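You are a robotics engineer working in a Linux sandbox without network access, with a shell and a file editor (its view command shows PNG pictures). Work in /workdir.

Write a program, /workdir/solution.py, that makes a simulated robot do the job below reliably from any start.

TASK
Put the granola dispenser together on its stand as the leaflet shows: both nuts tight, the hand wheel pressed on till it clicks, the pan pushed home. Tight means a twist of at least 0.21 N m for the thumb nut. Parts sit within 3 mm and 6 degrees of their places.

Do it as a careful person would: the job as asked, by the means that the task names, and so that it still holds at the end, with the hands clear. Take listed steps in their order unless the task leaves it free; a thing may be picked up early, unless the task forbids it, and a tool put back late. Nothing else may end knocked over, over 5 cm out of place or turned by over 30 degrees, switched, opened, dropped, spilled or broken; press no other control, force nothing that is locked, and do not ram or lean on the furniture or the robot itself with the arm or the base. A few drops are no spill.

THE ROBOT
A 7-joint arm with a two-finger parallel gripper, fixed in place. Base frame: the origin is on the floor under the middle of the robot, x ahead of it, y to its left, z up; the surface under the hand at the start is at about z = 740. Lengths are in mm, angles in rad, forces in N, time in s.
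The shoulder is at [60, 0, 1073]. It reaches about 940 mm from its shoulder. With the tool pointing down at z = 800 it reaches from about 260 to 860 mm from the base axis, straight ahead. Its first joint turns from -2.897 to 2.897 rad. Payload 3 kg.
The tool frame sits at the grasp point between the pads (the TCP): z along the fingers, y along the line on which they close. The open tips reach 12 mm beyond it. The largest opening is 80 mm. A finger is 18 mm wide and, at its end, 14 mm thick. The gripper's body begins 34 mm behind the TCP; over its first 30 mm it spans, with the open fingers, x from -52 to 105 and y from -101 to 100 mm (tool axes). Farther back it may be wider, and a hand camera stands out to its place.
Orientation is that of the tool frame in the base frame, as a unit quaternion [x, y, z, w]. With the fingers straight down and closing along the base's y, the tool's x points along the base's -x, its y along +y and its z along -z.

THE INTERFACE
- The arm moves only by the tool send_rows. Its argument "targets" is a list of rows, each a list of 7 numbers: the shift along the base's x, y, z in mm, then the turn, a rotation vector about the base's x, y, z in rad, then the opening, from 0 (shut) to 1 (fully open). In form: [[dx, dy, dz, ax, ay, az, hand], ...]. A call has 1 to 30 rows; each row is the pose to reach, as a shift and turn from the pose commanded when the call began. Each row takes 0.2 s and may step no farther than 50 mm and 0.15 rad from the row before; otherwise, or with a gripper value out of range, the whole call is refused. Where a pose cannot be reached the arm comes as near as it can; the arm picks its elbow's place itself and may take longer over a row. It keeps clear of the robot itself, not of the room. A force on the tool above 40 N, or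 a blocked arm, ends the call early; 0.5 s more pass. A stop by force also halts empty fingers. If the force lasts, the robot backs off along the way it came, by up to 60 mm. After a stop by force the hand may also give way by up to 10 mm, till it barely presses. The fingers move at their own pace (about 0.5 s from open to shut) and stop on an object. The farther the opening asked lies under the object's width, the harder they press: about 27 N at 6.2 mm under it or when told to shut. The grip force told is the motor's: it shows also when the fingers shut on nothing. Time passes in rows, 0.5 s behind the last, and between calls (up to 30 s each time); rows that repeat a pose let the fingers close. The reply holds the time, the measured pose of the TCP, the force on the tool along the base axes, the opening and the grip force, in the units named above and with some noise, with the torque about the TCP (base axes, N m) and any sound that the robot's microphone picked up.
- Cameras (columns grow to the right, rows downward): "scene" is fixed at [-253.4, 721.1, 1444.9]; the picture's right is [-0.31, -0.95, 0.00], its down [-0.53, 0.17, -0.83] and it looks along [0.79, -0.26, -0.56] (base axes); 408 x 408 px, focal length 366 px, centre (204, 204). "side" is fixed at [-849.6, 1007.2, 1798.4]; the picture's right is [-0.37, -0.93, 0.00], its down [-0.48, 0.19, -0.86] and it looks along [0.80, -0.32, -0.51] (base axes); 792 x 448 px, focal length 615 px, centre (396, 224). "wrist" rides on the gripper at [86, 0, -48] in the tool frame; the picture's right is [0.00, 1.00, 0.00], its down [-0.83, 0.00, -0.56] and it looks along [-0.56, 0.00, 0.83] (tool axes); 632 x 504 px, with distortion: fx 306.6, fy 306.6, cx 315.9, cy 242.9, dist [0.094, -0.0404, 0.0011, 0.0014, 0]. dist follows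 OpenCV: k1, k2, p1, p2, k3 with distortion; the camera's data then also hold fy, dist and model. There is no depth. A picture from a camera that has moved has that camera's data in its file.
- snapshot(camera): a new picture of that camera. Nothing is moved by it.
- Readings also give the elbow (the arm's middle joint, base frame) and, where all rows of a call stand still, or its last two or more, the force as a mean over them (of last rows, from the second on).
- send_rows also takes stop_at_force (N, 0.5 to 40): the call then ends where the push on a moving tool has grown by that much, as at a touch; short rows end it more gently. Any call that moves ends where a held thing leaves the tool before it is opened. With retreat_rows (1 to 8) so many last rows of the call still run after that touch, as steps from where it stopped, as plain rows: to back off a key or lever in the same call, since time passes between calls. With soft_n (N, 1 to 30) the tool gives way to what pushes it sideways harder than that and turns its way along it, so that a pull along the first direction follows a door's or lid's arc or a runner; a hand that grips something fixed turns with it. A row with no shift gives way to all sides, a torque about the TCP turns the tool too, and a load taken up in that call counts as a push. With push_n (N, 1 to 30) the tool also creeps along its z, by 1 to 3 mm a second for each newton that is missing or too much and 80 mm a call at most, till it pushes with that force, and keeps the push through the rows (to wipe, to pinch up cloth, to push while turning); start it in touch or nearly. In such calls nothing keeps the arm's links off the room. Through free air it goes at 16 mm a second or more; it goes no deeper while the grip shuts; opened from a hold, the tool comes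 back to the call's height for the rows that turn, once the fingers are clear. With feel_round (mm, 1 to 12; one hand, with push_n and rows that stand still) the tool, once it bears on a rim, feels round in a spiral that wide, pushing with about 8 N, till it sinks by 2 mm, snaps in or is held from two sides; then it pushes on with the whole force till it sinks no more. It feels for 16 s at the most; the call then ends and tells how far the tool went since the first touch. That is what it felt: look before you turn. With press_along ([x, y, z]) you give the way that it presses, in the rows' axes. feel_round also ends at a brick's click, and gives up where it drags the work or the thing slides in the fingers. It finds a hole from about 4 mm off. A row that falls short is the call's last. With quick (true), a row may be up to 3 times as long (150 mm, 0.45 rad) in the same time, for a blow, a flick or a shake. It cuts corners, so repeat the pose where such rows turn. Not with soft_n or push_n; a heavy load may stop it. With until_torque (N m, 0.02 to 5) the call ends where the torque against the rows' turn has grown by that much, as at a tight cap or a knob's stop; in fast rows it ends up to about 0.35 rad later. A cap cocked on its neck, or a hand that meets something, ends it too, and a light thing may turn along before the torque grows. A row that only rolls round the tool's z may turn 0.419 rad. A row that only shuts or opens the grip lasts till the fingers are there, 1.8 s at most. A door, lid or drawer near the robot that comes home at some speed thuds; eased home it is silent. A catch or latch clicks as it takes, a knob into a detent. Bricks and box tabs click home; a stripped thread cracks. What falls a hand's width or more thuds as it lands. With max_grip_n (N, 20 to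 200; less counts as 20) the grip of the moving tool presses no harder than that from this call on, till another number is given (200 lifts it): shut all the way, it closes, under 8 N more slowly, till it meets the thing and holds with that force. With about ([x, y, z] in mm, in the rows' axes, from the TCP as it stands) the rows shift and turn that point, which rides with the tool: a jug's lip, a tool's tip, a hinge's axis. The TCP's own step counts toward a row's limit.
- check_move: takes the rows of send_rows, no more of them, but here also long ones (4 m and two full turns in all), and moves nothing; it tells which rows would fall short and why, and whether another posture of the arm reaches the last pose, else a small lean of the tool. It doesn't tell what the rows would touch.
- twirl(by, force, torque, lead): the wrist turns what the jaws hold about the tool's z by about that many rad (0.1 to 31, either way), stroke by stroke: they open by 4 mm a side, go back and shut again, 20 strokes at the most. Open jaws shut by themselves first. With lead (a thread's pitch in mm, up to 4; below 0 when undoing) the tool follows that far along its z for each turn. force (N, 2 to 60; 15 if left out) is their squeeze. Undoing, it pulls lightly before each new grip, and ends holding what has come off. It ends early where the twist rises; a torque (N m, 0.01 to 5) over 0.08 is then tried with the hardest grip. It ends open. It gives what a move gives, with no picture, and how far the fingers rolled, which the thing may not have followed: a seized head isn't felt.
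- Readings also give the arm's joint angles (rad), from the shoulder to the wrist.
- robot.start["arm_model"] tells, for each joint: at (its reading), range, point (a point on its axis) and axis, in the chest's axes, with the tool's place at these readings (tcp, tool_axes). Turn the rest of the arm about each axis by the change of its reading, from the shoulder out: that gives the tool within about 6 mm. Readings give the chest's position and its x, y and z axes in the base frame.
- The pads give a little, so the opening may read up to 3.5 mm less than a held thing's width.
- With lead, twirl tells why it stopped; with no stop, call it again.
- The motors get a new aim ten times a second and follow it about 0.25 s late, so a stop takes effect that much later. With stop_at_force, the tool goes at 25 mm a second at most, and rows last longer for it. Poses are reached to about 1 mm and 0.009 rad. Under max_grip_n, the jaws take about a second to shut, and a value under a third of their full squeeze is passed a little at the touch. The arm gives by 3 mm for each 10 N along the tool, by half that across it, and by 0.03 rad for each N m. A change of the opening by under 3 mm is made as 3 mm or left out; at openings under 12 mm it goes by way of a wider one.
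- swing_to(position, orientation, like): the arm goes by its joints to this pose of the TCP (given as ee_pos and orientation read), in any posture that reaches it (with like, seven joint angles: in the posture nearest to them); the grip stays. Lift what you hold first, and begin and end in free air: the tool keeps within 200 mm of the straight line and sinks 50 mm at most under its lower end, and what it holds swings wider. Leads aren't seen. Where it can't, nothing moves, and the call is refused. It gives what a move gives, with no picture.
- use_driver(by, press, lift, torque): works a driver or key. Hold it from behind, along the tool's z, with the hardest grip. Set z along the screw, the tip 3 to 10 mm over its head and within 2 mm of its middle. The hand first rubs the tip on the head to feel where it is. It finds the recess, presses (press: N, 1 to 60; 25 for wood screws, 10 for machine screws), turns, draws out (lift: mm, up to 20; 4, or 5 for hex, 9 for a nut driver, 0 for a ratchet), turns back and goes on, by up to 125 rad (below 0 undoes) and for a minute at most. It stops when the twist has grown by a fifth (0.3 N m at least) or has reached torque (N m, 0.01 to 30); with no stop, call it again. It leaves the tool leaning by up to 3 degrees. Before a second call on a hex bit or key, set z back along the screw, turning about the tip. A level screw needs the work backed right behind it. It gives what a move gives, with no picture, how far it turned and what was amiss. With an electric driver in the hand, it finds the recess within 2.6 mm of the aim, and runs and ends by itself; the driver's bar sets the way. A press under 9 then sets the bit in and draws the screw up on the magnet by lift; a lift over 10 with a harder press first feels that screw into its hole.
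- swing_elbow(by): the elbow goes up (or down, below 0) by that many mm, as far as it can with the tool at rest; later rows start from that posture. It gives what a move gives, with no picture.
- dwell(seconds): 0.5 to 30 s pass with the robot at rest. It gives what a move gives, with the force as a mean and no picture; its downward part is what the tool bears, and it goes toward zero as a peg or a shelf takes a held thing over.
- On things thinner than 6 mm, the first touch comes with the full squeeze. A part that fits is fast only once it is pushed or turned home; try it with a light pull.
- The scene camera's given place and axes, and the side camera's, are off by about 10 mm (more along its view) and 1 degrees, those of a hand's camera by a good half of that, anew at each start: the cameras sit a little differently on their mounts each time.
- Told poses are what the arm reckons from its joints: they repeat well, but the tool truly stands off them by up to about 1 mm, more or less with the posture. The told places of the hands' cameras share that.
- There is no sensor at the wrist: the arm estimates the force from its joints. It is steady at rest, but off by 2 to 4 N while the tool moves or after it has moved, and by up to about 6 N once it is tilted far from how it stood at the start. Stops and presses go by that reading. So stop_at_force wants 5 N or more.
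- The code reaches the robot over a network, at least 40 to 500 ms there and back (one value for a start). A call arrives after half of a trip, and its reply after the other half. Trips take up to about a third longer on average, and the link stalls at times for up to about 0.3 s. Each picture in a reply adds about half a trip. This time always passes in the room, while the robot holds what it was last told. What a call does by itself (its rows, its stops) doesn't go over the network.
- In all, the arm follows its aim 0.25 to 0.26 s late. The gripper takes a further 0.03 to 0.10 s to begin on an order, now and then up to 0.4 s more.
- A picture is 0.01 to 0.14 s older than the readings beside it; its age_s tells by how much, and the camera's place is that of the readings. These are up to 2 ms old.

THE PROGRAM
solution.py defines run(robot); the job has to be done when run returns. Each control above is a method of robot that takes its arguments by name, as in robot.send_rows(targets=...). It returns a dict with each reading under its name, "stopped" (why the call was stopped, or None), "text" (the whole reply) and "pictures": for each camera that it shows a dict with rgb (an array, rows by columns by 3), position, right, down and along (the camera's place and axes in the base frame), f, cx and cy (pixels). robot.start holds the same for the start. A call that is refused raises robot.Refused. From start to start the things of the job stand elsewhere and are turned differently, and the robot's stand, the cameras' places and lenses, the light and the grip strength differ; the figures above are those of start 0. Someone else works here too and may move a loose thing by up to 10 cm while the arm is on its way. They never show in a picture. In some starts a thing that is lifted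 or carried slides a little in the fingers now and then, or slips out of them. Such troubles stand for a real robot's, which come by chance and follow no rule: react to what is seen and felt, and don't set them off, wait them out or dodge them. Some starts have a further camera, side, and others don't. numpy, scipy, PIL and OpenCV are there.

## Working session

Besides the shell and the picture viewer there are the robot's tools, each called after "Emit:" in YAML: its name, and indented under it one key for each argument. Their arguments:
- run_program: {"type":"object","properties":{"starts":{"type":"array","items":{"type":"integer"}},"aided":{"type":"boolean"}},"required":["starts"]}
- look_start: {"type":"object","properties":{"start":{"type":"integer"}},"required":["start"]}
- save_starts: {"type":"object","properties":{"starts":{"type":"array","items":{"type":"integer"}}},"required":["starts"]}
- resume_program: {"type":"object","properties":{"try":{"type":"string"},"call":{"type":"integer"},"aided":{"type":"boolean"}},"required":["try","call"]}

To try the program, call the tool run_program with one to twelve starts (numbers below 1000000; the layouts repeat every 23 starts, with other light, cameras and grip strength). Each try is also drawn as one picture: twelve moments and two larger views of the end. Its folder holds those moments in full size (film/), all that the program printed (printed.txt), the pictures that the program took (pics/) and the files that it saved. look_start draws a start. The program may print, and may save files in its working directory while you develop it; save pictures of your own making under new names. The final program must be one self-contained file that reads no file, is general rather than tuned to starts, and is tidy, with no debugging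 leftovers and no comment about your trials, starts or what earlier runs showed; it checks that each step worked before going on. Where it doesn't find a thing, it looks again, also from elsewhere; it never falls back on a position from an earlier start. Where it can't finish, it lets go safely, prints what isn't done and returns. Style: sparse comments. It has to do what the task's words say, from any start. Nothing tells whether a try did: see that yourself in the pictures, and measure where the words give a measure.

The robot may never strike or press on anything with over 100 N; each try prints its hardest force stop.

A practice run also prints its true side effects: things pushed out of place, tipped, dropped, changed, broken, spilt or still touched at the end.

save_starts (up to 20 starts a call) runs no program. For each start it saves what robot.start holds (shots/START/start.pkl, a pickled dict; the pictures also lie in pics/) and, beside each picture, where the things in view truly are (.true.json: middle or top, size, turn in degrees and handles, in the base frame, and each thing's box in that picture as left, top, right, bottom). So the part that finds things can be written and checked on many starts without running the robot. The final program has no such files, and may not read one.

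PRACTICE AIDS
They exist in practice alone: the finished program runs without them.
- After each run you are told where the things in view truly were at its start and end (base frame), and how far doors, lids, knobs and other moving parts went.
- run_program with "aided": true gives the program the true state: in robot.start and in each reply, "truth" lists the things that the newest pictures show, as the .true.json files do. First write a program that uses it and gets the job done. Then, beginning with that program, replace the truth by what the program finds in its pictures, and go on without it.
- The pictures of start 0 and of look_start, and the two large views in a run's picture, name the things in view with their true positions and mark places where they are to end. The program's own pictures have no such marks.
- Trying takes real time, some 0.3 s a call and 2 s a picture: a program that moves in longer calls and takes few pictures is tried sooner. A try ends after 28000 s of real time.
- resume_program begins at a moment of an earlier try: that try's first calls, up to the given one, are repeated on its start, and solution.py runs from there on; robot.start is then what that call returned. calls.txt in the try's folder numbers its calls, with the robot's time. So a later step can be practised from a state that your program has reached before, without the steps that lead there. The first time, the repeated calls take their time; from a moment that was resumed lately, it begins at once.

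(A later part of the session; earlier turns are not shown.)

```bash
cd /workdir; cat src/h_cell.py src/i_grips.py
```

```text
# ---------------------------------------------------------------- the work place

JOINT_WEIGHTS = np.array([1, 1, 1, 1, 0.5, 0.5, 0.2])
ALL_ROUND = ((2.7, -0.5, 290), (1.3, -0.2, 290), (0, 0.25, 300), (-1.4, -0.2, 290))
EASIEST_FIRST = ('paddle', 'tag', 'collar', 'hopper', 'lid', 'cover', 'housing', 'wheel', 'pan', 'left nut',
                 'right nut', 'spout')
SIDES = ((-0.7, 0.1), (0.7, 0.1), (0, 0.3), (1.6, -0.1), (-1.6, -0.1), (0, -0.5), (2.7, -0.4), (0.8, -0.5))


def turns(name):
    """The turns about its axis that leave a part as it was."""
    return [turn(Z * a) for a in np.arange(24 if kind(name) in ROUND else 1) * np.pi / 12]


def grounded(name, pose):
    """The pose of a part, put on the table if it is all but there."""
    height = lowest(name, pose) - TABLE
    return raised(pose, -height) if height < 1.2 else pose


class Cell:
    """What stands where, and the arm's ways between it."""

    def __init__(self, robot):
        self.arm = Arm(robot)
        self.kin = self.arm.kin
        self.poses, self.mounted, self.clues, self.balked = {}, {}, {}, []
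        self.held = self.in_hand = self.table = None

    def things(self, *without):
        poses = {**self.poses, **{name: self.poses['stand'] @ T for name, T in self.mounted.items()}}
        return [(SOLIDS[kind(name)], T) for name, T in poses.items() if name not in without]

    def on_tool(self):
        balls = [HAND, finger_balls(self.arm.opening)]
        if self.held:
            balls.append(placed(self.in_hand, body_balls(SOLIDS[kind(self.held)])))
        return np.vstack(balls)

    def routes(self, start, goal):
        def hub(T, radius, z):
            azimuth = self.kin.azimuth(T[:3, 3])
            return shift(*self.kin.around(azimuth, radius, z) - T[:3, 3]) @ T

        def above(T, z):
            return self.kin.within_reach(raised(T, max(0, z - T[2, 3])))

        def exits(T):
            return T, raised(T, 60), back(T, 60), shift(*140 * unit(T[:3, 0] * [1, 1, 0])) @ T

        yield []
        top = max(start[2, 3], goal[2, 3])
        for z in (top, top + 40, top + 90, top + 150, top + 230, TABLE + 400):
            yield from ([above(start, z)], [above(goal, z)], [above(start, z), above(goal, z)])
            for a, b in product(exits(start), exits(goal)):
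                yield [a, hub(a, 500, max(z, TABLE + 180)), hub(b, 500, max(z, TABLE + 180)), b]
                yield [a, above(a, z), above(b, z), b]

    def carries(self, start, goal):
        """The routes for a held part, short and low ones first."""
        def loft(vias):
            points = np.array([T[:3, 3] for T in (start, *vias, goal)]) - Z * TABLE
            return np.linalg.norm(np.diff(points, axis=0), axis=1) @ (points[1:, 2] + points[:-1, 2])

        routes = list(self.routes(start, goal))
        for height, distance, swerve in product((0, 25, 60), (90, 140, 200), (0, 0.7, -0.7)):
            near = shift(*turn(Z * (self.kin.azimuth(goal[:3, 3]) + swerve))[:3, 0] * -distance) @ goal
            foot = raised(near, start[2, 3] + height - goal[2, 3])
            routes += [[raised(start, height), foot, *last] for last in ([], [near])]
        return sorted(routes, key=loft)

    def wander(self, first, last, leg):
        """The stops of a free way, found by growing random legs from both ends till they meet."""
        random, ways = np.random.default_rng(0), ([[first]], [[last]])
        for side in 300 * (0, 1):
            way = ways[side][random.integers(len(ways[side]))]
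            T = shift(*random.normal(40 * Z, 70)) @ self.kin.forward(way[-1])[0] @ turn(random.normal(0, 0.2, 3))
            q = self.kin.solve(self.kin.within_reach(T))
            if q is not None and leg(tuple(way[-1]), tuple(q)):
                ways[side].append(way + [q])
                other = min(ways[1 - side], key=lambda w: np.abs((w[-1] - q) * JOINT_WEIGHTS).max())
                if leg(tuple(q), tuple(other[-1])):
                    return (way + [q] + other[::-1])[::-1 if side else 1]
        return [None]

    def plan(self, goal, margin, thorough=False):
        """Joint angles along a way that keeps the margin, or near its ends what room there is; None if none does."""
        start, on_tool, things = self.arm.aim, self.on_tool(), self.things()
        first, last = self.kin.solve(start), self.kin.solve(goal)
        if first is None or abs(first[6] - self.arm.joints[6]) > 2:
            first = self.kin.solve(start, self.arm.joints)
        if last is None:
            return None
        first = self.arm.joints if first is None else first
        ends = [(self.kin.forward(q)[0], clearance(self.kin.balls(q, on_tool), things)) for q in (first, last)]
        if ends[1][1] < 0:
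            return None

        def is_clear(q):
            T = self.kin.forward(q)[0]
            need = min(margin, *(room - 2 + 0.15 * gap(T, end)[0] for end, room in ends))
            return clearance(self.kin.balls(q, on_tool), things, margin + 1) >= need

        @cache
        def leg(a, b):
            path = list(np.linspace(a, b, int(np.abs(np.subtract(b, a) * JOINT_WEIGHTS).max() / 0.03) + 2)[1:])
            return path if all(map(is_clear, path[::-5] + path)) else None

        routes = ([first, *(self.kin.solve(T) for T in vias if T is not start and T is not goal), last]
                  for vias in (self.carries if self.held else self.routes)(start, goal))
        for stops in [self.wander(first, last, leg)] if thorough else routes:
            if all(q is not None for q in stops):
                legs = list(zip(map(tuple, stops), map(tuple, stops[1:])))
                if all(leg(a, b) for a, b in legs):
                    return [q for a, b in legs for q in leg(a, b)]
        return None

    def strayed(self, joints):
        return np.abs(self.arm.joints - joints).max()

    def settle(self, joints):
        """Swings the arm back into its planned posture, if the hand stays near and clear of everything on the way."""
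        way = np.linspace(self.arm.joints, joints, 13)
        room = [clearance(self.kin.balls(q, self.on_tool()), self.things()) for q in way]
        if gap(self.kin.forward(way[6])[0], self.arm.pose)[0] < 100 and min(room) > min(25, room[0], room[-1]) - 3:
            self.arm.take_posture(joints)

    def follow(self, goal):
        """Goes to a pose by a way that keeps clear of everything known; gives the posture planned for it."""
        path = self.plan(goal, 30) or self.plan(goal, 14) or self.plan(goal, 6) or self.plan(goal, 8, True)
        if not path:
            raise Failed('no free way')
        if self.strayed(path[0]) > 1.2:
            self.settle(path[0])
        poses = [self.arm.aim] + [self.kin.forward(q)[0] for q in path[:-1]] + [goal]
        self.move(paced(poses, 30 if self.held else 40, 0.12))
        if self.strayed(path[-1]) > 0.4:
            self.settle(path[-1])
        return path[-1]

    def refuge(self):
        """A tool pose well above and before the work."""
        azimuth = self.kin.azimuth(self.arm.aim[:3, 3])
        return tool(self.kin.around(azimuth, 380, TABLE + 400), azimuth)

    def travel(self, goal):
        """As follow; an arm that ends far from its posture changes it where there is room, and comes again."""
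        if self.strayed(self.follow(goal)) > 1.2:
            self.arm.take_posture(self.follow(self.refuge()))
            self.follow(goal)

    def move(self, poses):
        if not self.arm.send(poses):
            raise Failed(f"the arm was stopped ({self.arm.reply['stopped'] or 'out of reach'})")

    def line(self, T, step=20.0):
        self.move(paced([self.arm.aim, T], step, min(0.1, step / 80)))

    def viewpoint(self, point, swing, tilt, distance):
        """The tool pose that aims the camera at a point."""
        T = tool(np.zeros(3), self.kin.azimuth(point) + swing, tilt)
        return self.kin.within_reach(shift(*point - apply(T @ self.arm.mount, Z * distance)) @ T)

    def look_from(self, T):
        self.travel(T)
        return self.arm.snapshot()

    def look_at(self, point, distance, ways, count, *without):
        """Pictures of a point from the first few ways (swing, tilt) that leave room and show it."""
        views = []
        for way, farther in product(ways, (0, 50, 100)):
            T = self.viewpoint(point, *way, distance + farther)
            joints, (axis, eye) = self.kin.solve(T), (T @ self.arm.mount)[:3, 2:].T
            if joints is None or unit(point - eye) @ axis < 0.9 or any(gap(T, view.tool)[1] < 0.1 for view in views):
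                continue
            free = cast(self.things(*without), eye, unit(point - eye)[None])[0][0] > np.linalg.norm(point - eye) - 35
            if free and clearance(self.kin.balls(joints, self.on_tool()), self.things()) > 25 and self.plan(T, 14):
                views.append(self.look_from(T))
            if len(views) == count:
                break
        return views

    def overview(self, azimuth, radius=500):
        poses = (tool(self.kin.around(a, radius, TABLE + 370), a) for a in azimuth + np.array([-0.42, 0, 0.42]))
        return [self.look_from(T) for T in poses if self.plan(T, 6)]

    def find_stand(self, views):
        self.table = Tabletop(views)
        for view in views[1:] + views[:1]:
            ahead = self.kin.azimuth(view.tool[:3, 3])
            rests = [turn(Z * (ahead - np.pi / 2 + yaw)) for yaw in np.arange(-0.8, 0.81, 0.08)]
            places = spots('stand', [view], [], self.table, self.kin.around(ahead, 700, 0), 280, 4)
            pose, mark = seek('stand', [view], [], self.table, places, rests)
            if mark > 0.5:
                self.poses['stand'] = pose
                return True
        return False

    def remount(self, mount, views):
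        self.arm.mount = mount
        for view in views:
            view.place_camera(view.tool @ mount)

    def calibrate(self, views):
        """Fits the stand together with the hand camera's mount; gives the share of edges in the worst view."""
        solids, stand, rows, shifts = SOLIDS['stand'], self.poses['stand'], [np.eye(5) * 0.1], [np.zeros(5)]
        for view in views:
            guess = rough_poses(solids, view, [], self.table, stand[:3, 3], 27, [turn(Z * yaw_of(stand))])[0]
            pose, share = fit(solids, guess, [view], ON_TABLE, step=5)
            ray = pose[:3, 3] + 60 * Z - view.camera[:3, 3]
            along_ray = np.c_[np.eye(2), -ray[:2] / ray[2]]
            rows.append(share ** 2 * np.c_[np.eye(2), -along_ray @ view.tool[:3, :3]])
            shifts.append(share ** 2 * (pose - stand)[:2, 3])
        error = np.linalg.lstsq(np.vstack(rows), np.concatenate(shifts), rcond=None)[0]
        self.remount(shift(*error[2:]) @ self.arm.mount, views)
        guess = level(*stand[:2, 3] + error[:2], TABLE, yaw_of(stand))
        stand = fit(solids, guess, views, ON_TABLE * [1, 1, 0.05, 1, 1, 1], reaches=(12, 9, 6, 4, 3, 2, 2),
                    play=np.array([6, 6, 6, 0.012, 0.012, 0.012]))[0]
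        self.remount(inv(views[0].tool) @ views[0].camera, views)
        self.poses['stand'] = stand
        return [fit(solids, stand, [view], FIXED / 100, reaches=[2])[1] for view in views]

    def measure_stand(self, views):
        """Looks at the stand from all round, to know its place and the camera's mount to a fraction of a mm."""
        self.poses['leaflet'] = seek_leaflet(views, self.poses['stand'], self.table)
        centre = apply(self.poses['stand'], Z * 90)
        poses = (self.viewpoint(centre, *way) for way in ALL_ROUND)
        close = [self.look_from(T) for T in poses if self.plan(T, 6)]
        if len(close) < 3 or not any(min(self.calibrate(views + close)[len(views):]) > 0.6 for _ in range(3)):
            return False
        self.poses['leaflet'] = seek_leaflet(views + close, self.poses['stand'], self.table)
        return True

    def survey(self):
        """Finds the stand and the parts, beginning where the scene camera looks."""
        scene = self.arm.robot.start['pictures']['scene']
        eye, along = np.array(scene['position']), np.array(scene['along'])
        first = self.kin.azimuth(eye + along * (TABLE - eye[2]) / along[2])
        for azimuth in first + np.array([0, 0.15, -0.15, -0.8, 0.8]):
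            self.arm.mount = self.arm.told_mount
            views = self.overview(azimuth)
            if views and self.find_stand(views) and self.measure_stand(views):
                break
        else:
            raise Failed('the stand was not found')
        centre = self.poses['stand'][:3, 3]
        for name in 2 * EASIEST_FIRST:
            if name not in self.poses:
                self.search(name, views, centre, 520)
        for name in EASIEST_FIRST:
            if name not in self.poses:
                with suppress(Failed):
                    self.relocate(name)

    def holder(self, name):
        """The block that a part stands in, if any."""
        block = HOLDERS.get(name)
        return block if block in self.poses and gap(self.poses[name], self.poses[block])[0] < 8 else None

    def record(self, name, pose):
        """Notes a pose; of several that look alike, the one with its x level or along the stand's."""
        if kind(name) in ROUND and abs(pose[2, 2]) < 0.995:
            pose = pose @ turn(Z * np.arctan2(-pose[2, 0], pose[2, 1]))
        elif REPEATS.get(name) == 2 and pose[:3, 0] @ self.poses['stand'][:3, 0] < 0:
            pose = pose @ turn(Z * np.pi)
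        self.poses[name] = grounded(name, pose)

    def forget(self, name):
        if name in self.poses:
            self.clues[name] = [self.poses.pop(name)]

    def search(self, name, views, centre, radius, fallen=False, ruled_out=(), least=0.58):
        """Notes where a loose part is, on the table round a centre or else on the stand; False if it isn't seen."""
        holder = None if fallen else HOLDERS.get(name)
        what = holder or kind(name)
        others = [*self.things(name, holder), *ruled_out]
        if radius:
            places = spots(what, views, others, self.table, centre, radius, 12)
        else:
            places = ledges(what, views, others, self.poses['stand'])
        pose, mark = seek(what, views, others, self.table, places, rests_of(what, fallen))
        if mark < least:
            return False
        self.record(holder or name, pose)
        if holder:
            self.poses[name] = raised(self.poses[holder], PERCH[name])
        return True

    def study(self, name, centre, guesses):
        """Looks at a part from two sides and near by; gives its pose, near one of the guesses, and a mark."""
        views = self.look_at(centre, 150 + 3 * MARKS[kind(name)][2], SIDES, 2, name)
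        if not views:
            return guesses[0], 0.0
        solids, others = SOLIDS[kind(name)], self.things(name)
        pose, mark = seek_closely(kind(name), views, others, self.table, guesses)
        hidden = 1 - exposed(solids, pose, views, others) / (exposed(solids, pose, views, []) + 1)
        doubt = 0.15 * (len(views) < 2) + max(0, hidden - 0.4) * (name not in self.mounted)
        if name in ('tag', 'paddle'):
            pose = top_up(pose, views) if name == 'tag' else shaft_out(pose, views, others, self.table)
        return pose, mark - doubt

    def inspect(self, name, rough):
        """Looks closely at where a loose part seems to lie; gives its pose and a mark."""
        centre = apply(rough, middle(name))
        foot = shift(*centre[:2], max(TABLE, lowest(name, rough) - 8))
        return self.study(name, centre, [foot @ T for T in rests_of(kind(name), True)])

    def lookouts(self, name):
        """Pictures to search, with a centre and a radius: where the part was, the whole table, and the stand."""
        for way, pose in product(((0, -0.2), (0.7, 0.0)), self.clues.get(name, [])):
            spot = np.r_[pose[:2, 3], TABLE]
            yield self.look_at(spot, 400, [way, (0, -0.6)], 1), spot, 190
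        stand = self.poses['stand'][:3, 3]
        yield self.overview(self.kin.azimuth(stand) + 0.1), stand, 650
        for *way, distance in ALL_ROUND[::-1]:
            views = self.look_at(stand + 70 * Z, distance + 40, [way], 1, 'stand', *self.mounted)
            yield views, stand, 0
            yield views, stand, 260
        for swing, radius in ((-0.25, 380), (0.3, 580)):
            yield self.overview(self.kin.azimuth(stand) + swing, radius), stand, 650

    def sightings(self, name):
        """Rough poses at which a part may be: its last one, then plain finds, then faint ones."""
        if len(self.clues.get(name, [])) == 1:
            yield self.clues[name][0]
        pictures, ruled_out = tee(self.lookouts(name)), []
        for least, lookouts in zip((0.6, 0.38), pictures):
            for views, centre, radius in lookouts:
                for fallen in (False, True, True)[:3 if views else 0]:
                    if self.search(name, views, centre, radius, fallen, ruled_out, least):
                        pose = self.poses.pop(name)
                        yield pose
                        box = Box(*[both(0.8 * MARKS[kind(name)][2] + 5)] * 3, 'table')
                        ruled_out.append(([box], shift(*apply(pose, middle(name)))))
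                    elif fallen:
                        break

    def relocate(self, name):
        """Looks for a part till it is seen beyond doubt, or else takes the best of the doubtful finds."""
        self.forget(name)
        best, best_mark = None, 0.62
        for rough in self.sightings(name):
            pose, mark = self.inspect(name, rough)
            if mark > best_mark:
                best, best_mark = pose, mark
            if mark > 0.705:
                break
        if best is None:
            raise Lost('it was not found')
        self.record(name, best)


# ---------------------------------------------------------------- grips and seats

class Grip:
    """A tool pose in a part's frame, the part's width there, and the pose and opening with which to come."""

    def __init__(self, pose, width, opening, cost):
        self.pose = self.entry = pose
        self.width, self.opening, self.cost = width, min(opening, 80), cost

    def askew(self, vector, cost):
        """The same grip entered askew: the part turns into it as the fingers shut."""
        grip = Grip(self.pose, self.width, self.opening, self.cost + cost)
        grip.entry = shift(*self.pose[:3, 3]) @ turn(vector) @ shift(*-self.pose[:3, 3]) @ self.pose
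        return grip


def pinches(point, headings, tilts, width, floor, cost=0.0):
    """Grips at each heading and tilt, raised so that the fingers' corners stay above the floor."""
    grips = []
    for heading, tilt, room in product(headings, np.radians(tilts), (8, 4)):
        z = max(point[2], floor + 12 * np.cos(tilt) + 8.7 * abs(np.sin(tilt)))
        grips.append(Grip(tool((*point[:2], z), heading, tilt), width, width + 2 * room,
                          cost + 2.3 * abs(tilt) + (8 - room) / 4))
    return grips


LENGTHWISE, CROSSWISE = (0, np.pi), (np.pi / 2, -np.pi / 2)
SLIGHT, STEEP = (0, 10, -10, 20, -20), (0, 10, 20, 25, 30, 35, -10, -20, -30, -35, -40, -45, -50, -55)

GRIPS = {
    'spout': pinches((0, 0, 40), [0], SLIGHT, 48, 28.5),
    'housing': pinches((0, 0, 29), LENGTHWISE, SLIGHT, 58, 2),
    'paddle': pinches((0, 0, 44), CROSSWISE, SLIGHT, 25.6, 31) + pinches((0, 0, 42), LENGTHWISE, [0], 47.4, 30, 1),
    'cover': pinches((0, 0, 28), LENGTHWISE, SLIGHT, 58, 2),
    'nut': pinches((0, 0, 15), [0], [0], 28, 2),
    'wheel': pinches((0, 0, 18), [0], (-40, -45), 36.6, 2.5),
    'collar': pinches((0, 0, 26), [0], SLIGHT, 57, 15),
    'hopper': pinches((0, 51, 96), [0], STEEP, 4, 0) + pinches((0, -51, 96), [0], STEEP, 4, 0),
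    'lid': pinches((0, 0, 28), [0], STEEP, 21.8, 16.5),
    'tag': pinches((-16, 0, 37), [0], (5, 10, 15, 20, 30), 4, 20)
    + pinches((-16, 0, 37), [np.pi], (-10, -20, -30, -40), 4, 20),
    'pan': pinches((0, -64, 0), [np.pi / 2], (15, 20), 26, 2),
}
GRIPS['tag'] += [grip.askew(X * a, 30 * a) for grip in GRIPS['tag'][::2] for a in np.radians((5, 10, 16, 22, 27))]

# Holds by which a thing that can't be taken where it stands is slid over the table.
DRAWS = {name: pinches((0, 0, z), headings, STEEP, width, 2.5) for name, z, headings, width in (
    ('spout', 18, [0], 37), ('housing', 18, LENGTHWISE, 58), ('cover', 16, LENGTHWISE, 58), ('nut', 14, [0], 28),
    ('wheel', 17, [0], 36.6), ('collar', 20, [0], 57), ('paddle', 24, CROSSWISE, 46.4))}
DRAWS['lid'] = GRIPS['lid']
DRAWS['pan'] = [grip for y, width in ((-58.5, 22), (48.8, 2.5))
                for grip in pinches((0, y, 0), LENGTHWISE, STEEP, width, 3.5)]
DRAWS['block'] = pinches((0, 0, 14), CROSSWISE, STEEP + (5, 15, -15), 70, 2)[::2]
DRAWS['block'] += [grip.askew(Z * 0.17, 1.5) for grip in DRAWS['block']]

# Where a part that lies badly may be pinched: point, the axis along which the fingers shut, and width.
WAISTS = {name: [((0, y, z), X, width)] for name, y, z, width in (
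    ('spout', 0, 36, 48), ('nut', 0, 15, 28.4), ('wheel', 0, 18, 36.6), ('collar', 0, 21, 57), ('tag', 0, 33, 50),
    ('hopper', 0, 2, 38.8), ('paddle', 0, 21, 46.4), ('pan', -62, 8, 26), ('lid', 0, 28, 21.8), ('cover', 0, 28, 58))}
WAISTS['spout'] += [((0, 0, 20), Z, 40)]
WAISTS['collar'] += [((0, 0, 11.5), Z, 23)]
WAISTS['paddle'] += [((0, 0, 42), Y, 47.4), ((0, -42, 21), X, 12)]
WAISTS['pan'] += [((0, -60, 8), Z, 12.3)]
WAISTS['tag'] += [((0, 0, 7), X, 50), ((0, 0, 20), X, 50)]
WAISTS['cover'] += [((0, 0, 20), Y, 58)]
WAISTS['housing'] = [((0, 0, 22), Y, 58)]
for k in (-1, 1):
    WAISTS['tag'] += [((k * 16, 0, 20), Z, 40), ((k * 18, 0, 32), Y, 4), ((k * 18, 0, 8), Y, 4)]
    WAISTS['cover'] += [((0, k * 12, 20), X, 58.6), ((0, k * 18, 15), X, 58.6), ((0, k * 20, 20), Z, 40),
                        ((k * 50, 0, 3.8), Z, 7.6), ((k * 50, 0, 3.8), Y, 19.8)]
    WAISTS['housing'] += [((0, k * 20, z), X, 58.8) for z in (12, 22, 32)]
    WAISTS['housing'] += [((18, k * 22, 22), Z, 44), ((k * 64, 0, 22), Y, 20.6), ((k * 64, 0, 22), Z, 44)]

# How far tipped, in degrees, it may be let go: it then settles upright, on its side or on its head.
RELEASES = dict.fromkeys(WAISTS, (0, 7, 14, 90, 100, 180)) | {
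    'tag': (0, 90, 140), 'pan': (0, 15, 30, 45, 60, 180), 'lid': (0, 15, 30), 'paddle': (0, 7, 14)}

AXLE = 152.0
SEATS = {
    'spout': shift(z=87.3), 'housing': shift(z=115), 'paddle': shift(z=AXLE - PADDLE_AXIS),
    'cover': shift(z=159), 'left nut': shift(-STUD_X, 0, 167.2), 'right nut': shift(STUD_X, 0, 167.2),
    'wheel': shift(0, -35, AXLE) @ turn(X * np.pi / 2), 'collar': shift(z=185.3), 'hopper': shift(z=188),
    'lid': shift(z=292.2), 'pan': shift(0, 2, 8.3), 'tag': shift(SLOT_X, SLOT_Y, 12),
}

# Where each part is first put: the pan is set between its rails and slid home from there.
SLIDE = 38.0
FIRST = {**SEATS, 'pan': shift(y=-SLIDE) @ SEATS['pan']}

# How far from its seat a part begins to go in.
ENTRY = {'spout': 27, 'housing': 68, 'paddle': 28, 'cover': 24, 'nut': 16, 'wheel': 17, 'collar': 14, 'hopper': 21,
         'lid': 8, 'pan': 6.5, 'tag': 11.5}

# How high a part that is hard to see in the fingers may seem to stand, for each time that it was pressed home.
ROUGHLY_SEEN = {'hopper': 4.5, 'tag': 3.5}

# The force with which a part that sits tight is pressed home.
PUSH = {'wheel': 30, 'collar': 28, 'hopper': 15, 'lid': 25, 'tag': 15}
```

```bash
cd /workdir; cat src/j_plan.py src/k_hand.py
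```

```text
# ---------------------------------------------------------------- choosing grips

class Planner(Cell):
    def pose_cost(self, T, opening, things, way=None):
        """How awkward a tool pose is, with the last stretch of its way in; inf if it can't be taken."""
        q = self.kin.solve(T) if clearance(placed(T, HAND), []) > 2.5 else None
        if q is None:
            return np.inf
        body, tips, fingers = 20, 3, finger_balls(opening)
        for distance in (0, 12, 30, 64):
            at = back(T, distance) if way is None else shift(*way * distance) @ T
            joints = self.kin.solve(at, q)
            if joints is None:
                return np.inf
            body = clearance(self.kin.balls(joints, HAND), things, body)
            tips = clearance(placed(at, fingers), things, tips)
            if body < 2.5 or tips < 0.5:
                return np.inf
        stretch = max(0, self.kin.stretch(T) - 690) / 16
        stop = max(0, 0.3 - min((q - self.kin.low).min(), (self.kin.high - q).min())) * 8
        balked = sum(d < 12 and a < 0.15 for d, a in (gap(T, other) for other in self.balked))
        return 12 / body + (3 - tips) * 0.5 + stretch ** 2 + stop + 0.15 * abs(q[6]) + 4 * balked

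    def best_turn(self, name, pose, grip_pose, opening, things, way=None):
        """The cheapest of a part's equal poses for this grip, with its cost."""
        things = things + [(SOLIDS[kind(name)], pose)]
        options = [pose @ T for T in turns(name)]
        costs = [self.pose_cost(T @ grip_pose, opening, things, way) for T in options]
        return min(costs), options[int(np.argmin(costs))]

    def choose_grip(self, name, pose, target, things, limit=np.inf):
        """The cost of the grip that serves best both at the part's pose and at its target, and that grip."""
        best = limit, None, None
        for grip in sorted(GRIPS[kind(name)], key=lambda g: g.cost):
            if grip.cost + 1.2 > best[0]:
                break
            cost, turned = self.best_turn(name, pose, grip.entry, grip.opening, things)
            if cost + grip.cost < best[0]:
                cost += self.best_turn(name, target, grip.pose, grip.width + 8, self.things(name), target[:3, 2])[0]
                if cost + grip.cost < best[0]:
                    best = cost + grip.cost, grip, turned
        return best

    def choose_draw(self, name, target):
        """A hold on a part or its block, and a slide over the table after which the part can be taken."""
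        mover = self.holder(name) or name
        start, things = self.poses[mover], self.things(name, mover)
        holds = []
        for grip in DRAWS.get(kind(mover), []):
            cost, pose = self.best_turn(mover, start, grip.entry, grip.opening, self.things(mover))
            holds.append((cost + grip.cost, grip, pose))
        holds = sorted((hold for hold in holds if hold[0] < np.inf), key=lambda hold: hold[0])[:4]
        body = body_balls(SOUGHT.get(mover, SOLIDS[kind(mover)]))
        inward, best = self.kin.azimuth(start[:3, 3]) + np.pi, (np.inf, None, None, None)
        lengths, spins = ((40, 25), (0, 0.2, 0.4)) if mover != name else ((70, 110, 150, 35), (0, 0.5, -0.5))
        for spin, swerve, length in product(spins, (0, -0.5, 0.5, -1, 1), lengths):
            way = length * np.array([np.cos(inward + swerve), np.sin(inward + swerve), 0])
            slides = [shift(*start[:3, 3] + k * way) @ turn(Z * k * spin) @ shift(*-start[:3, 3])
                      for k in np.linspace(0, 1, 7)[1:]]
            if any(clearance(placed(T @ start, body), things, 5, 0) < 4 for T in slides):
                continue
            for cost, grip, pose in holds:
                ends = pose @ grip.entry, slides[-1] @ pose @ grip.pose
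                cost = max(cost, *(grip.cost + self.pose_cost(blend(*ends, k), grip.opening, things)
                                   for k in (0.33, 0.67, 1)))
                if cost < best[0]:
                    rest = things + [(SOLIDS[mover], slides[-1] @ start)] if mover != name else things
                    cost += self.choose_grip(name, slides[-1] @ self.poses[name], target, rest, best[0] - cost)[0]
                    if cost < best[0] - 0.3:
                        best = cost, grip, pose, slides[-1]
                    break
        return best

    def free_spots(self, name):
        """The roomiest places on the table that are within easy reach."""
        ahead, things, found = self.kin.azimuth(self.poses['stand'][:3, 3]), self.things(name), []
        for swing, radius in product(np.arange(-1, 1.01, 0.1), range(420, 740, 40)):
            spot = self.kin.around(ahead + swing, radius, TABLE)
            if self.table.margin(spot) > 75:
                found.append((clearance(np.r_[spot + 15 * Z, 0][None], things, 130, 0) - abs(radius - 580) / 6, spot))
        return [spot for _, spot in sorted(found, key=lambda f: -f[0])[:3]]

    def choose_rest(self, name, grip_pose, opening, tips, spots, limit=np.inf):
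        """The cost of setting a held part down, tipped as little as can be, and the pose in which to let it go."""
        best, things = (limit, None), self.things(name)
        for tip in sorted({k * np.radians(tip) for tip in tips for k in (1, -1)}, key=abs):
            rest = lying(name, tip)
            lift = max(0, *(room - clearance(placed(rest @ grip_pose, balls), [], floor=0)
                            for balls, room in ((HAND, 4), (finger_balls(opening), 1))))
            if lift > (1 if name == 'tag' and not tip else 7):
                continue
            for spot, yaw in product(spots, np.arange(18) * np.pi / 9):
                pose = level(*spot + lift * Z, self.kin.azimuth(spot) + yaw) @ rest
                # A part that stays tipped is best taken again with its top towards the robot.
                cost = 14 * abs(tip) + 0.4 * lift + (abs(tip) > 1.2) * 2 * (1 + np.sin(yaw) * np.sign(tip))
                if cost + 1 < best[0]:
                    cost += self.pose_cost(pose @ grip_pose, opening, things)
                    best = min(best, (cost, pose), key=lambda option: option[0])
        return best

    def choose_righting(self, name):
        """A grip on a part that lies badly, and a free place where that grip leaves it nearer to upright."""
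        pose, spots, best, holds = self.poses[name], self.free_spots(name), (np.inf, None, None, None), []
        for point, axis, width in WAISTS[kind(name)]:
            at, across = apply(pose, point), pose[:3, :3] @ axis
            frame = level(*at, np.arctan2(across[1], across[0])) @ turn(Y * -np.arcsin(np.clip(across[2], -1, 1)))
            grips = pinches(np.zeros(3), CROSSWISE, STEEP, width, lowest(name, pose) + 1 - at[2])
            for grip in grips if abs(across[2]) < 0.6 else ():
                grip.pose = grip.entry = inv(pose) @ frame @ grip.pose
                cost, turned = self.best_turn(name, pose, grip.pose, grip.opening, self.things(name))
                holds.append((cost + grip.cost + np.linalg.norm(point - middle(name)) / 30, grip, turned))
        for cost, grip, turned in sorted(holds, key=lambda hold: hold[0]):
            if cost < best[0]:
                tips = RELEASES[kind(name)]
                more, target = self.choose_rest(name, grip.pose, grip.width + 9, tips, spots, best[0] - cost)
                if target is not None:
                    best = cost + more, grip, turned, target
        return best


# ---------------------------------------------------------------- picking and placing

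class Handler(Planner):
    def confirm(self, name, view):
        """Refits a loose part in a close view; False if it isn't where it was."""
        holder = self.holder(name)
        for what in (holder, name) if holder else (name,):
            guess = raised(self.poses[holder], PERCH[name]) if holder and what == name else self.poses[what]
            pose, mark = judge(SOUGHT.get(what, SOLIDS[kind(what)]), guess, [view], self.things(name, holder),
                               self.table, reaches=(12, 8, 5, 3, 2), step=2.0)
            if mark < 0.42:
                return False
            if name == 'paddle':
                pose = shaft_out(pose, [view], self.things(name), self.table)
            self.poses[what] = grounded(what, pose)
        return True

    def grasp(self, name, mover, grip, turned):
        """Looks at a thing once more and shuts the fingers on it; False if it wasn't there to be held."""
        arm, turning = self.arm, inv(self.poses[mover]) @ turned
        arm.set_opening(grip.opening)
        self.balked.append(turned @ grip.entry)
        view = self.look_from(back(turned @ grip.entry, 60))
        if not self.confirm(name, view):
            self.forget(name)
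            return False
        T = self.poses[mover] @ turning @ grip.entry
        distance, angle = gap(T, turned @ grip.entry)
        if distance > 8 or angle > 1 or self.pose_cost(T, grip.opening - 1, self.things()) == np.inf:
            return False
        self.line(back(T, 55), 10)
        if arm.line(back(T, 30), 5, stop_at_force=8):
            arm.line(T, 2.5, stop_at_force=7)
        if gap(arm.pose, T)[0] < 2.5:
            arm.set_opening(0)
            if -4.5 < arm.opening - grip.width < 3 and arm.opening > 0.3:
                self.balked.pop()
                return True
            arm.set_opening(grip.opening)
        arm.line(back(arm.pose, 60))
        self.forget(name)
        return False

    def draw(self, name, grip, turned, slide):
        """Slides a part, or the block that it stands in, to where the part can be taken."""
        mover = self.holder(name) or name
        if self.grasp(name, mover, grip, turned):
            start = self.arm.aim
            self.arm.line(raised(slide @ turned @ grip.pose, 0.7), 8)
            for what in {name, mover}:
                self.poses[what] = self.arm.pose @ inv(start @ inv(grip.entry) @ grip.pose) @ self.poses[what]
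            self.arm.set_opening(grip.opening)
            self.line(back(self.arm.aim, 60))

    def lift(self, name, grip, turned):
        """Grips a part and lifts it clear; False if it wasn't there to be held."""
        if not self.grasp(name, name, grip, turned):
            return False
        self.held, self.in_hand, self.grip = name, inv(grip.pose), grip
        self.forget(name)
        self.line(raised(self.arm.aim, 14), 4)
        self.line(raised(self.arm.aim, max(45, ENTRY[kind(name)])), 15)
        return True

    def set_down(self, target):
        name = self.held
        self.travel(raised(target @ inv(self.in_hand), 35))
        self.sight()
        self.line(raised(target @ inv(self.in_hand), 8), 6)
        self.arm.line(target @ inv(self.in_hand), 1, stop_at_force=6)
        self.poses[name] = target
        self.let_go()
        self.relocate(name)

    def put_aside(self):
        spots = self.free_spots(self.held)
        target = self.choose_rest(self.held, inv(self.in_hand), self.grip.width + 9, range(0, 181, 10), spots)[1]
        if target is None:
            raise Failed('there is no place to set it down')
        self.set_down(target)

    def pick(self, name):
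        """Takes a part with a grip that suits its place; if need be it is first stood up or drawn nearer."""
        target = self.poses['stand'] @ FIRST[name]
        for _ in range(10):
            if name not in self.poses:
                self.relocate(name)
            cost, grip, turned = self.choose_grip(name, self.poses[name], target, self.things(name))
            upright = self.poses[name][2, 2] > 0.9
            if cost > 6 and upright:
                other, *draw = self.choose_draw(name, target)
                if other < cost:
                    self.draw(name, *draw)
                    continue
            if cost > (30 if upright else 8):
                other, *righting, rest = self.choose_righting(name)
                if other < 2 * cost:
                    if self.lift(name, *righting):
                        self.set_down(rest)
                    continue
            if grip is None:
                self.forget(name)
                raise Failed('no grip within reach')
            if self.lift(name, grip, turned):
                return
        raise Failed('it could not be gripped')

    def assembly(self, without=None):
        return sum((moved(SOLIDS[kind(name)], T) for name, T in self.mounted.items() if name != without),
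                   SOLIDS['stand'])

    def sight(self):
        """Measures, in one picture, how the part lies in the fingers and where the stand is."""
        view = self.arm.snapshot()
        solids = SOLIDS[kind(self.held)]
        if self.held == 'tag' and self.grip.width < 10:
            self.in_hand = seek_edge_on(view, self.table, self.in_hand)
        else:
            self.in_hand = seek_in_hand(solids, view, self.things(), self.table, self.in_hand)[0]
        others = [(solids, view.tool @ self.in_hand)] + self.things('stand', *self.mounted)
        stand, share = fit(self.assembly(), self.poses['stand'], [view], FIXED, others, (5, 3, 2), 2.0)
        if share > 0.4:
            self.poses['stand'] = stand

    def tool_at(self, seat, height=0.0):
        """The tool pose that holds the part this high over its seat."""
        return self.poses['stand'] @ seat @ shift(z=height) @ inv(self.in_hand)

    def height_over(self, seat):
        return (inv(self.poses['stand'] @ seat) @ self.arm.pose @ self.in_hand)[2, 3]

    def turned_seat(self, seat):
        """The seat, turned as suits the held part best."""
        stand = self.poses['stand']
        cost, pose = self.best_turn(self.held, stand @ seat, inv(self.in_hand), self.grip.width + 8, self.things(),
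                                    (stand @ seat)[:3, 2])
        if cost == np.inf:
            raise Failed('its place is out of reach')
        return inv(stand) @ pose

    def bring(self, seat, height):
        """Carries the part to this height over its seat and lines it up."""
        self.travel(self.tool_at(seat, height + 25))
        self.sight()
        self.line(self.tool_at(seat, height), 8)
        self.sight()

    def lower(self, seat, entry, force=6):
        """Lowers the part into its seat, slowly where it may touch; gives the height at which it stopped."""
        self.line(self.tool_at(seat, entry + 3), 3)
        before, height = np.inf, entry + 3
        while height > 0.8 and before - height > 1:
            heights = [height]
            while heights[-1] > -3:
                heights.append(heights[-1] - (1.2 if heights[-1] > entry - 5 or heights[-1] < 6 else 2.5))
            self.arm.send([self.tool_at(seat, h) for h in heights[1:]], stop_at_force=force)
            before, height = height, self.height_over(seat)
        return height

    def feel(self, seat):
        """Feels round for the way in, and goes on there; gives the height reached."""
        way = -(self.poses['stand'] @ seat)[:3, 2]
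        self.arm.send([self.arm.aim] * 2, push_n=7, feel_round=3, press_along=way.tolist())
        self.arm.aim = self.arm.pose
        return self.height_over(seat)

    def press(self, seat, force):
        """Pushes the part on into its seat, then eases off."""
        heights = np.arange(self.height_over(seat) - 0.5, -12, -0.8)
        self.arm.send([self.tool_at(seat, h) for h in heights], stop_at_force=force)
        height = self.height_over(seat)
        self.arm.line(self.tool_at(seat, height + 0.8), 2)
        return height

    def insert(self, seat, enough):
        """Takes the held part into its seat till it stands no higher than is enough; gives that height."""
        entry = ENTRY[kind(self.held)]
        self.bring(seat, entry + 8)
        for attempt in range(1, 6):
            height = self.lower(seat, entry)
            if height > (entry - 3 if kind(self.held) in PUSH else enough):
                height = self.feel(seat)
            if enough < height < entry - 3 and kind(self.held) in PUSH:
                height = self.press(seat, PUSH[kind(self.held)])
                enough = max(enough, min(attempt * ROUGHLY_SEEN.get(self.held, 0), entry - 3))
            if height < enough:
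                return height
            self.line(self.tool_at(seat, entry + 6), 6)
            self.sight()
        raise Failed('it does not go in')

    def let_go(self):
        self.held = None
        self.arm.set_opening(self.grip.width + 9)
        self.line(back(self.arm.aim, 12), 5)
        self.line(back(self.arm.aim, 40))

    def measure(self, name, spread=SEATED):
        """Where a mounted part is seen on the stand, and the share of its edges found."""
        view, seat, solids = self.arm.snapshot(), self.mounted[name], SOLIDS[kind(name)]
        rest = self.assembly(name)
        stand, share = fit(rest, self.poses['stand'], [view], FIXED, [(solids, self.poses['stand'] @ seat)],
                           (5, 3, 2), 2.0)
        stand = stand if share > 0.4 else self.poses['stand']
        pose, share = fit(solids, stand @ seat, [view], spread, [(rest, stand)], (10, 6, 4, 3, 2), 1.5)
        if name == 'paddle':
            pose = shaft_out(pose, [view], [(rest, stand)], self.table)
        return inv(stand) @ pose, share
```

```bash
cd /workdir; cat src/l_job.py src/m_run.py; cat tmp/replay.py tmp/q1.py tmp/st.py tmp/mk.sh tmp/rs.sh
```

```text
# ---------------------------------------------------------------- the steps of the leaflet

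PITCH, SWEEP, NUT_GAP, TIGHT = 1.25, 0.85, 36, 0.4
ON_STUD = np.array([0.3, 0.3, 3, 0.002, 0.002, 0.002])


def sits(name, pose):
    """Whether a pose in the stand's frame is the part's place. Turns about its own axle don't count."""
    seat = SEATS[name]
    _, along, up = np.sum(pose[:3, :3] * seat[:3, :3], 0)
    cosines = [up] if kind(name) in ROUND else [along] if name == 'paddle' else [abs(along), up]
    return np.linalg.norm(apply(pose - seat, middle(name))) < 2.5 and min(cosines) > np.cos(np.radians(5))


class Job(Handler):
    def put(self, name):
        if name not in self.mounted:
            self.pick(name)
            seat = self.turned_seat(FIRST[name])
            self.insert(seat, 2.0)
            self.mounted[name] = seat
            self.let_go()

    def shove(self, touch, way, travel, force):
        """Pushes with the shut fingers from the pose at which they touch; gives how far they got."""
        arm = self.arm

        def along(distance):
            return self.poses['stand'] @ shift(*way * distance) @ touch

        self.travel(back(along(-12), 30))
        arm.set_opening(0)
        self.line(along(-12), 8)
        for limit, step in ((10, 2.5), (force, 1)):
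            arm.line(along(travel + 10), step, stop_at_force=limit)
        self.line(shift(*self.poses['stand'][:3, :3] @ way * -2) @ arm.pose, 2)
        reached = (inv(self.poses['stand']) @ arm.pose - touch)[:3, 3] @ way + 2
        self.line(along(reached - 12), 5)
        self.line(back(arm.aim, 40))
        arm.set_opening(60)
        return reached

    def press_on(self, name):
        self.arm.clicked = False
        if name not in self.mounted:
            self.pick(name)
            seat = self.turned_seat(SEATS[name])
            self.arm.clicked = False
            self.insert(seat, 3.0)
            if not self.arm.clicked:
                self.press(seat, PUSH[name])
            self.mounted[name] = seat
            self.let_go()
        if not self.arm.clicked:
            self.shove(tool((0, -75, AXLE + 3), np.pi / 2, 0.75), Y, 0, 34)

    def slide_in(self, name):
        self.put(name)
        self.shove(tool((0, -118.8, 25), np.pi / 2, 0.44), Y, SLIDE, 22)
        self.mounted[name] = SEATS[name]

    def tighten(self, idle):
        """One slow stroke; True if the nut stopped it, and then took the twist over the idle reading."""
        arm = self.arm
        arm.set_opening(0)
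        if arm.send([arm.aim @ turn(Z * a) for a in np.linspace(0, 1.35, 28)[1:]], until_torque=0.28):
            return False
        for _ in range(7):
            arm.send([arm.aim @ turn(Z * 0.045)])
            if arm.twist - idle > TIGHT:
                return True
        return False

    def screw_on(self, name):
        arm, grip = self.arm, GRIPS['nut'][0]
        seat = min((SEATS[name] @ turn(Z * a) for a in (0, np.pi)), key=lambda T: max(
            self.pose_cost(self.poses['stand'] @ T @ turn(Z * a) @ grip.pose, NUT_GAP, self.things(name))
            for a in (-SWEEP, 0, SWEEP)))
        if name in self.mounted:
            height = (inv(seat) @ self.mounted[name])[2, 3]
            arm.set_opening(grip.opening)
            self.travel(self.poses['stand'] @ seat @ shift(z=height + 35) @ grip.pose)
            self.line(back(arm.aim, -35), 5)
        else:
            self.pick(name)
            height = self.insert(seat @ turn(Z * SWEEP), 11)
        self.held, self.grip, self.in_hand = None, grip, inv(grip.pose)

        def open_and_turn_to(angle):
            now = yaw_of(inv(self.poses['stand'] @ seat) @ arm.pose @ self.in_hand)
            arm.roll(NUT_GAP, self.tool_at(seat @ turn(Z * now), height), now - angle)

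        tight, idle = False, []
        for stroke in range(45):
            self.mounted[name] = seat @ shift(z=height)
            open_and_turn_to(SWEEP)
            if stroke % 5 == 0:
                pose, share = self.measure(name, ON_STUD)
                if share > 0.55:
                    height = max(0, (inv(seat) @ pose)[2, 3])
            if height > 0.9:
                arm.roll(0, arm.aim, 2 * SWEEP, until_torque=0.5)
                idle.append(arm.twist)
            elif tight := self.tighten(np.median(idle or [0])):
                break
            height = max(0, height - PITCH * SWEEP / np.pi)
        open_and_turn_to(0)
        self.let_go()
        if not tight:
            raise Failed('it does not get tight')

    def check(self, name):
        """Whether the part is seen in its place. If it isn't, notes where it is instead."""
        pose, share = self.measure(name)
        if share < 0.55 or not sits(name, pose):
            stand, seat = self.poses['stand'], self.mounted[name]
            leans = [0 * X] + [turn(Z * a)[:3, 0] * 0.2 for a in np.arange(8) * np.pi / 4]
            guesses = [stand @ seat @ shift(z=height) @ turn(lean)
                       for height in np.arange(-4, ENTRY[kind(name)] + 4, 12) for lean in leans]
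            pose, mark = self.study(name, apply(stand @ seat, middle(name)), guesses)
            pose = inv(stand) @ pose
            if mark < 0.3 or not sits(name, pose):
                off = inv(seat) @ pose
                if mark > 0.3 and kind(name) in ('nut', 'wheel', 'pan') and off[2, 2] > 0.98 and abs(off[0, 3]) < 4:
                    self.mounted[name] = seat @ shift(z=off[2, 3])
                else:
                    del self.mounted[name]
                    self.poses[name] = stand @ pose
                    if mark < 0.45:
                        self.forget(name)
                return False
        return True

    def recover(self, error):
        """Gets the hand empty and free after a step that failed."""
        name = self.held
        if name and isinstance(error, Slipped):
            self.held, pose = None, self.arm.pose @ self.in_hand
            self.clues[name].append(pose)
            if gap(pose, self.poses['stand'] @ FIRST[name])[0] < ENTRY[kind(name)] + 40:
                self.mounted[name] = FIRST[name]
                self.let_go()
                self.check(name)
        elif name:
            self.put_aside()
        elif clearance(placed(self.arm.pose, self.on_tool()), self.things()) < 25:
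            self.arm.set_opening(max(self.arm.opening + 9, 36))
            self.arm.line(back(self.arm.pose, 40), 8, stop_at_force=10)

    def mount(self, name):
        step = {'nut': self.screw_on, 'wheel': self.press_on, 'pan': self.slide_in}.get(kind(name), self.put)
        trouble, self.balked = None, []
        for _ in range(12):
            try:
                if trouble:
                    self.recover(trouble)
                step(name)
                if self.check(name):
                    return
                trouble = None
            except Failed as error:
                if isinstance(error, Lost) and isinstance(trouble, Lost):
                    break
                trouble = error
        raise trouble or Failed('it does not sit right')

    def fallen(self):
        """Looks at the loose top of the dispenser once more; gives the parts that are no longer on it."""
        gone = []
        for name in ('lid', 'hopper', 'collar'):
            seat = self.poses['stand'] @ self.mounted[name]
            pose, mark = self.study(name, apply(seat, middle(name)), [seat])
            if mark > 0.3 and gap(pose, seat)[0] < 6:
                break
            del self.mounted[name]
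            gone.insert(0, name)
        return gone

    def withdraw(self):
        """Sets down what is still held, and takes the hand up and away from the work."""
        arm = self.arm
        if self.held:
            with suppress(Failed):
                self.put_aside()
        if self.held:
            arm.line(raised(arm.aim, TABLE - arm.aim[2, 3]), 4, stop_at_force=6)
            self.let_go()
        try:
            self.follow(self.refuge())
        except Failed:
            arm.line(back(arm.pose, 60), 8, stop_at_force=10)


def run(robot):
    job, todo = Job(robot), list(SEATS)
    try:
        job.survey()
        for _ in range(2):
            while todo:
                job.mount(todo[0])
                todo.pop(0)
            todo = job.fallen()
            if not todo:
                break
    except Failed as error:
        print(f'Stopped: {error}.')
    finally:
        job.withdraw()
        print(f"Not done: {', '.join(todo)}." if todo else 'The dispenser is put together.')
exec(open('/workdir/tmp/st.py').read())
def survey_of(d):
    """A job with the stand calibrated from a run's first pictures."""
    j=state('/workdir/runs/030_start79/state_survey.pkl');j.poses={};j.mounted={}
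    j.arm.mount=j.arm.told_mount
    vs=views_of(d,j,1,8);j.find_stand(vs[:3]);j.poses['leaflet']=seek_leaflet(vs[:3],j.poses['stand'],j.table)
    j.calibrate(vs);j.poses['leaflet']=seek_leaflet(vs,j.poses['stand'],j.table)
    return j,vs
exec(open('/workdir/tmp/replay.py').read())
j,vs=survey_of('/workdir/runs/036_start108');print(six(j.poses['stand']),j.table.tint,six(j.poses['leaflet']))
H=level(243,614,740,np.radians(-21));print('margin',j.table.margin(H[:3,3]),j.table.margin(np.array([323,699,0])))
_s=seek
def seek(*a):
    r=_s(*a);print('   ',a[0],round(r[1],2),[p[:2].round().tolist() for p,_ in a[4][:5]]);return r
for n in 2*EASIEST_FIRST:
    if n not in j.poses: print(n,j.search(n,vs[:3],j.poses['stand'][:3,3],520),six(j.poses[n]) if n in j.poses else '')
v=vs[2];im=overlay(v,j.things())[::-1,::-1].copy();im[v.glare]=im[v.glare]*[1,.8,.8]
sheet([im],1)
exec(open('/workdir/tmp/off.py').read())
import types
six=lambda T:' '.join(f'{v:.1f}' for v in T[:3,3])+' / '+' '.join(f'{v:.1f}' for v in np.degrees(rotvec(T)))
tl=lambda g:g and f't{np.degrees(np.arcsin(-g.pose[2,0])):.0f}/a{np.degrees(gap(g.pose,g.entry)[1]):.0f}'
def state(path):
    d=pickle.load(open(path,'rb'));j=Job.__new__(Job);a=j.arm=Arm.__new__(Arm)
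    a.kin=j.kin=Kinematics.__new__(Kinematics);a.kin.__dict__=d['kin'];a.mount=d['mount'];a.told_mount=d['told'];a.aim=a.pose=d['pose'];a.opening=40;a.joints=j.kin.solve(a.pose)
    j.poses,j.mounted=d['poses'],d['mounted'];j.held=j.in_hand=None;j.clues={};j.balked=[]
    j.table=Tabletop.__new__(Tabletop);j.table.__dict__=d['table'];return j
def lv(d,n):
    v=View.__new__(View);v.__dict__=pickle.load(open(f'{d}/v{n:03d}.pkl','rb'));v.image=v.rgb.astype(np.float32);v.maps={};return v
def pic(f):
    p=json.load(open(f));p['rgb']=cv2.imread(f[:-4]+'png')[...,::-1].copy();return p
def views_of(d,j,first=1,last=8,opening=80):
    out=[]
    for f in sorted(glob.glob(d+'/pics/*wrist.json'))[first:last]:
        p=pic(f);T=camera_pose(p)@inv(j.arm.told_mount);out.append(View(p,T,T@j.arm.mount,opening))
    return out
def crop(v,P,k,w,h,things=(),gamma=.6,step=4):
    c=v.project(apply(inv(v.camera),P));M=np.array([[-k,0,w/2+k*c[0]],[0,-k,h/2+k*c[1]]])
    im=cv2.warpAffine(((v.rgb[...,::-1]/255.)**gamma*255).astype(np.uint8),M,(w,h),flags=cv2.INTER_CUBIC)
    for s,T in things:
        for u in outline(s,T,v,v.camera,[],step)[1]@M[:,:2].T+M[:,2]: cv2.circle(im,tuple(u.round().astype(int).tolist()),1,(255,0,255),-1)
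    return im
def sheet(ims,cols):
    ims=list(ims)
    while len(ims)%cols: ims.append(ims[0]*0)
    cv2.imwrite('/workdir/tmp/a.png',np.vstack([np.hstack(ims[i:i+cols]) for i in range(0,len(ims),cols)]))
cd /workdir; cat src/[a-z]_*.py tmp/dev.py ${1:-tmp/run1.py} > solution.py; python3 -m py_compile solution.py && echo built
# rs.sh rundir tag [runfile]
cd /workdir; (cat ${3:-tmp/run2.py}; echo "STATE='/workdir/runs/$1/state_$2.pkl'") > tmp/_r.py; bash tmp/mk.sh tmp/_r.py; grep "STATE $2 " runs/$1/log.txt
```

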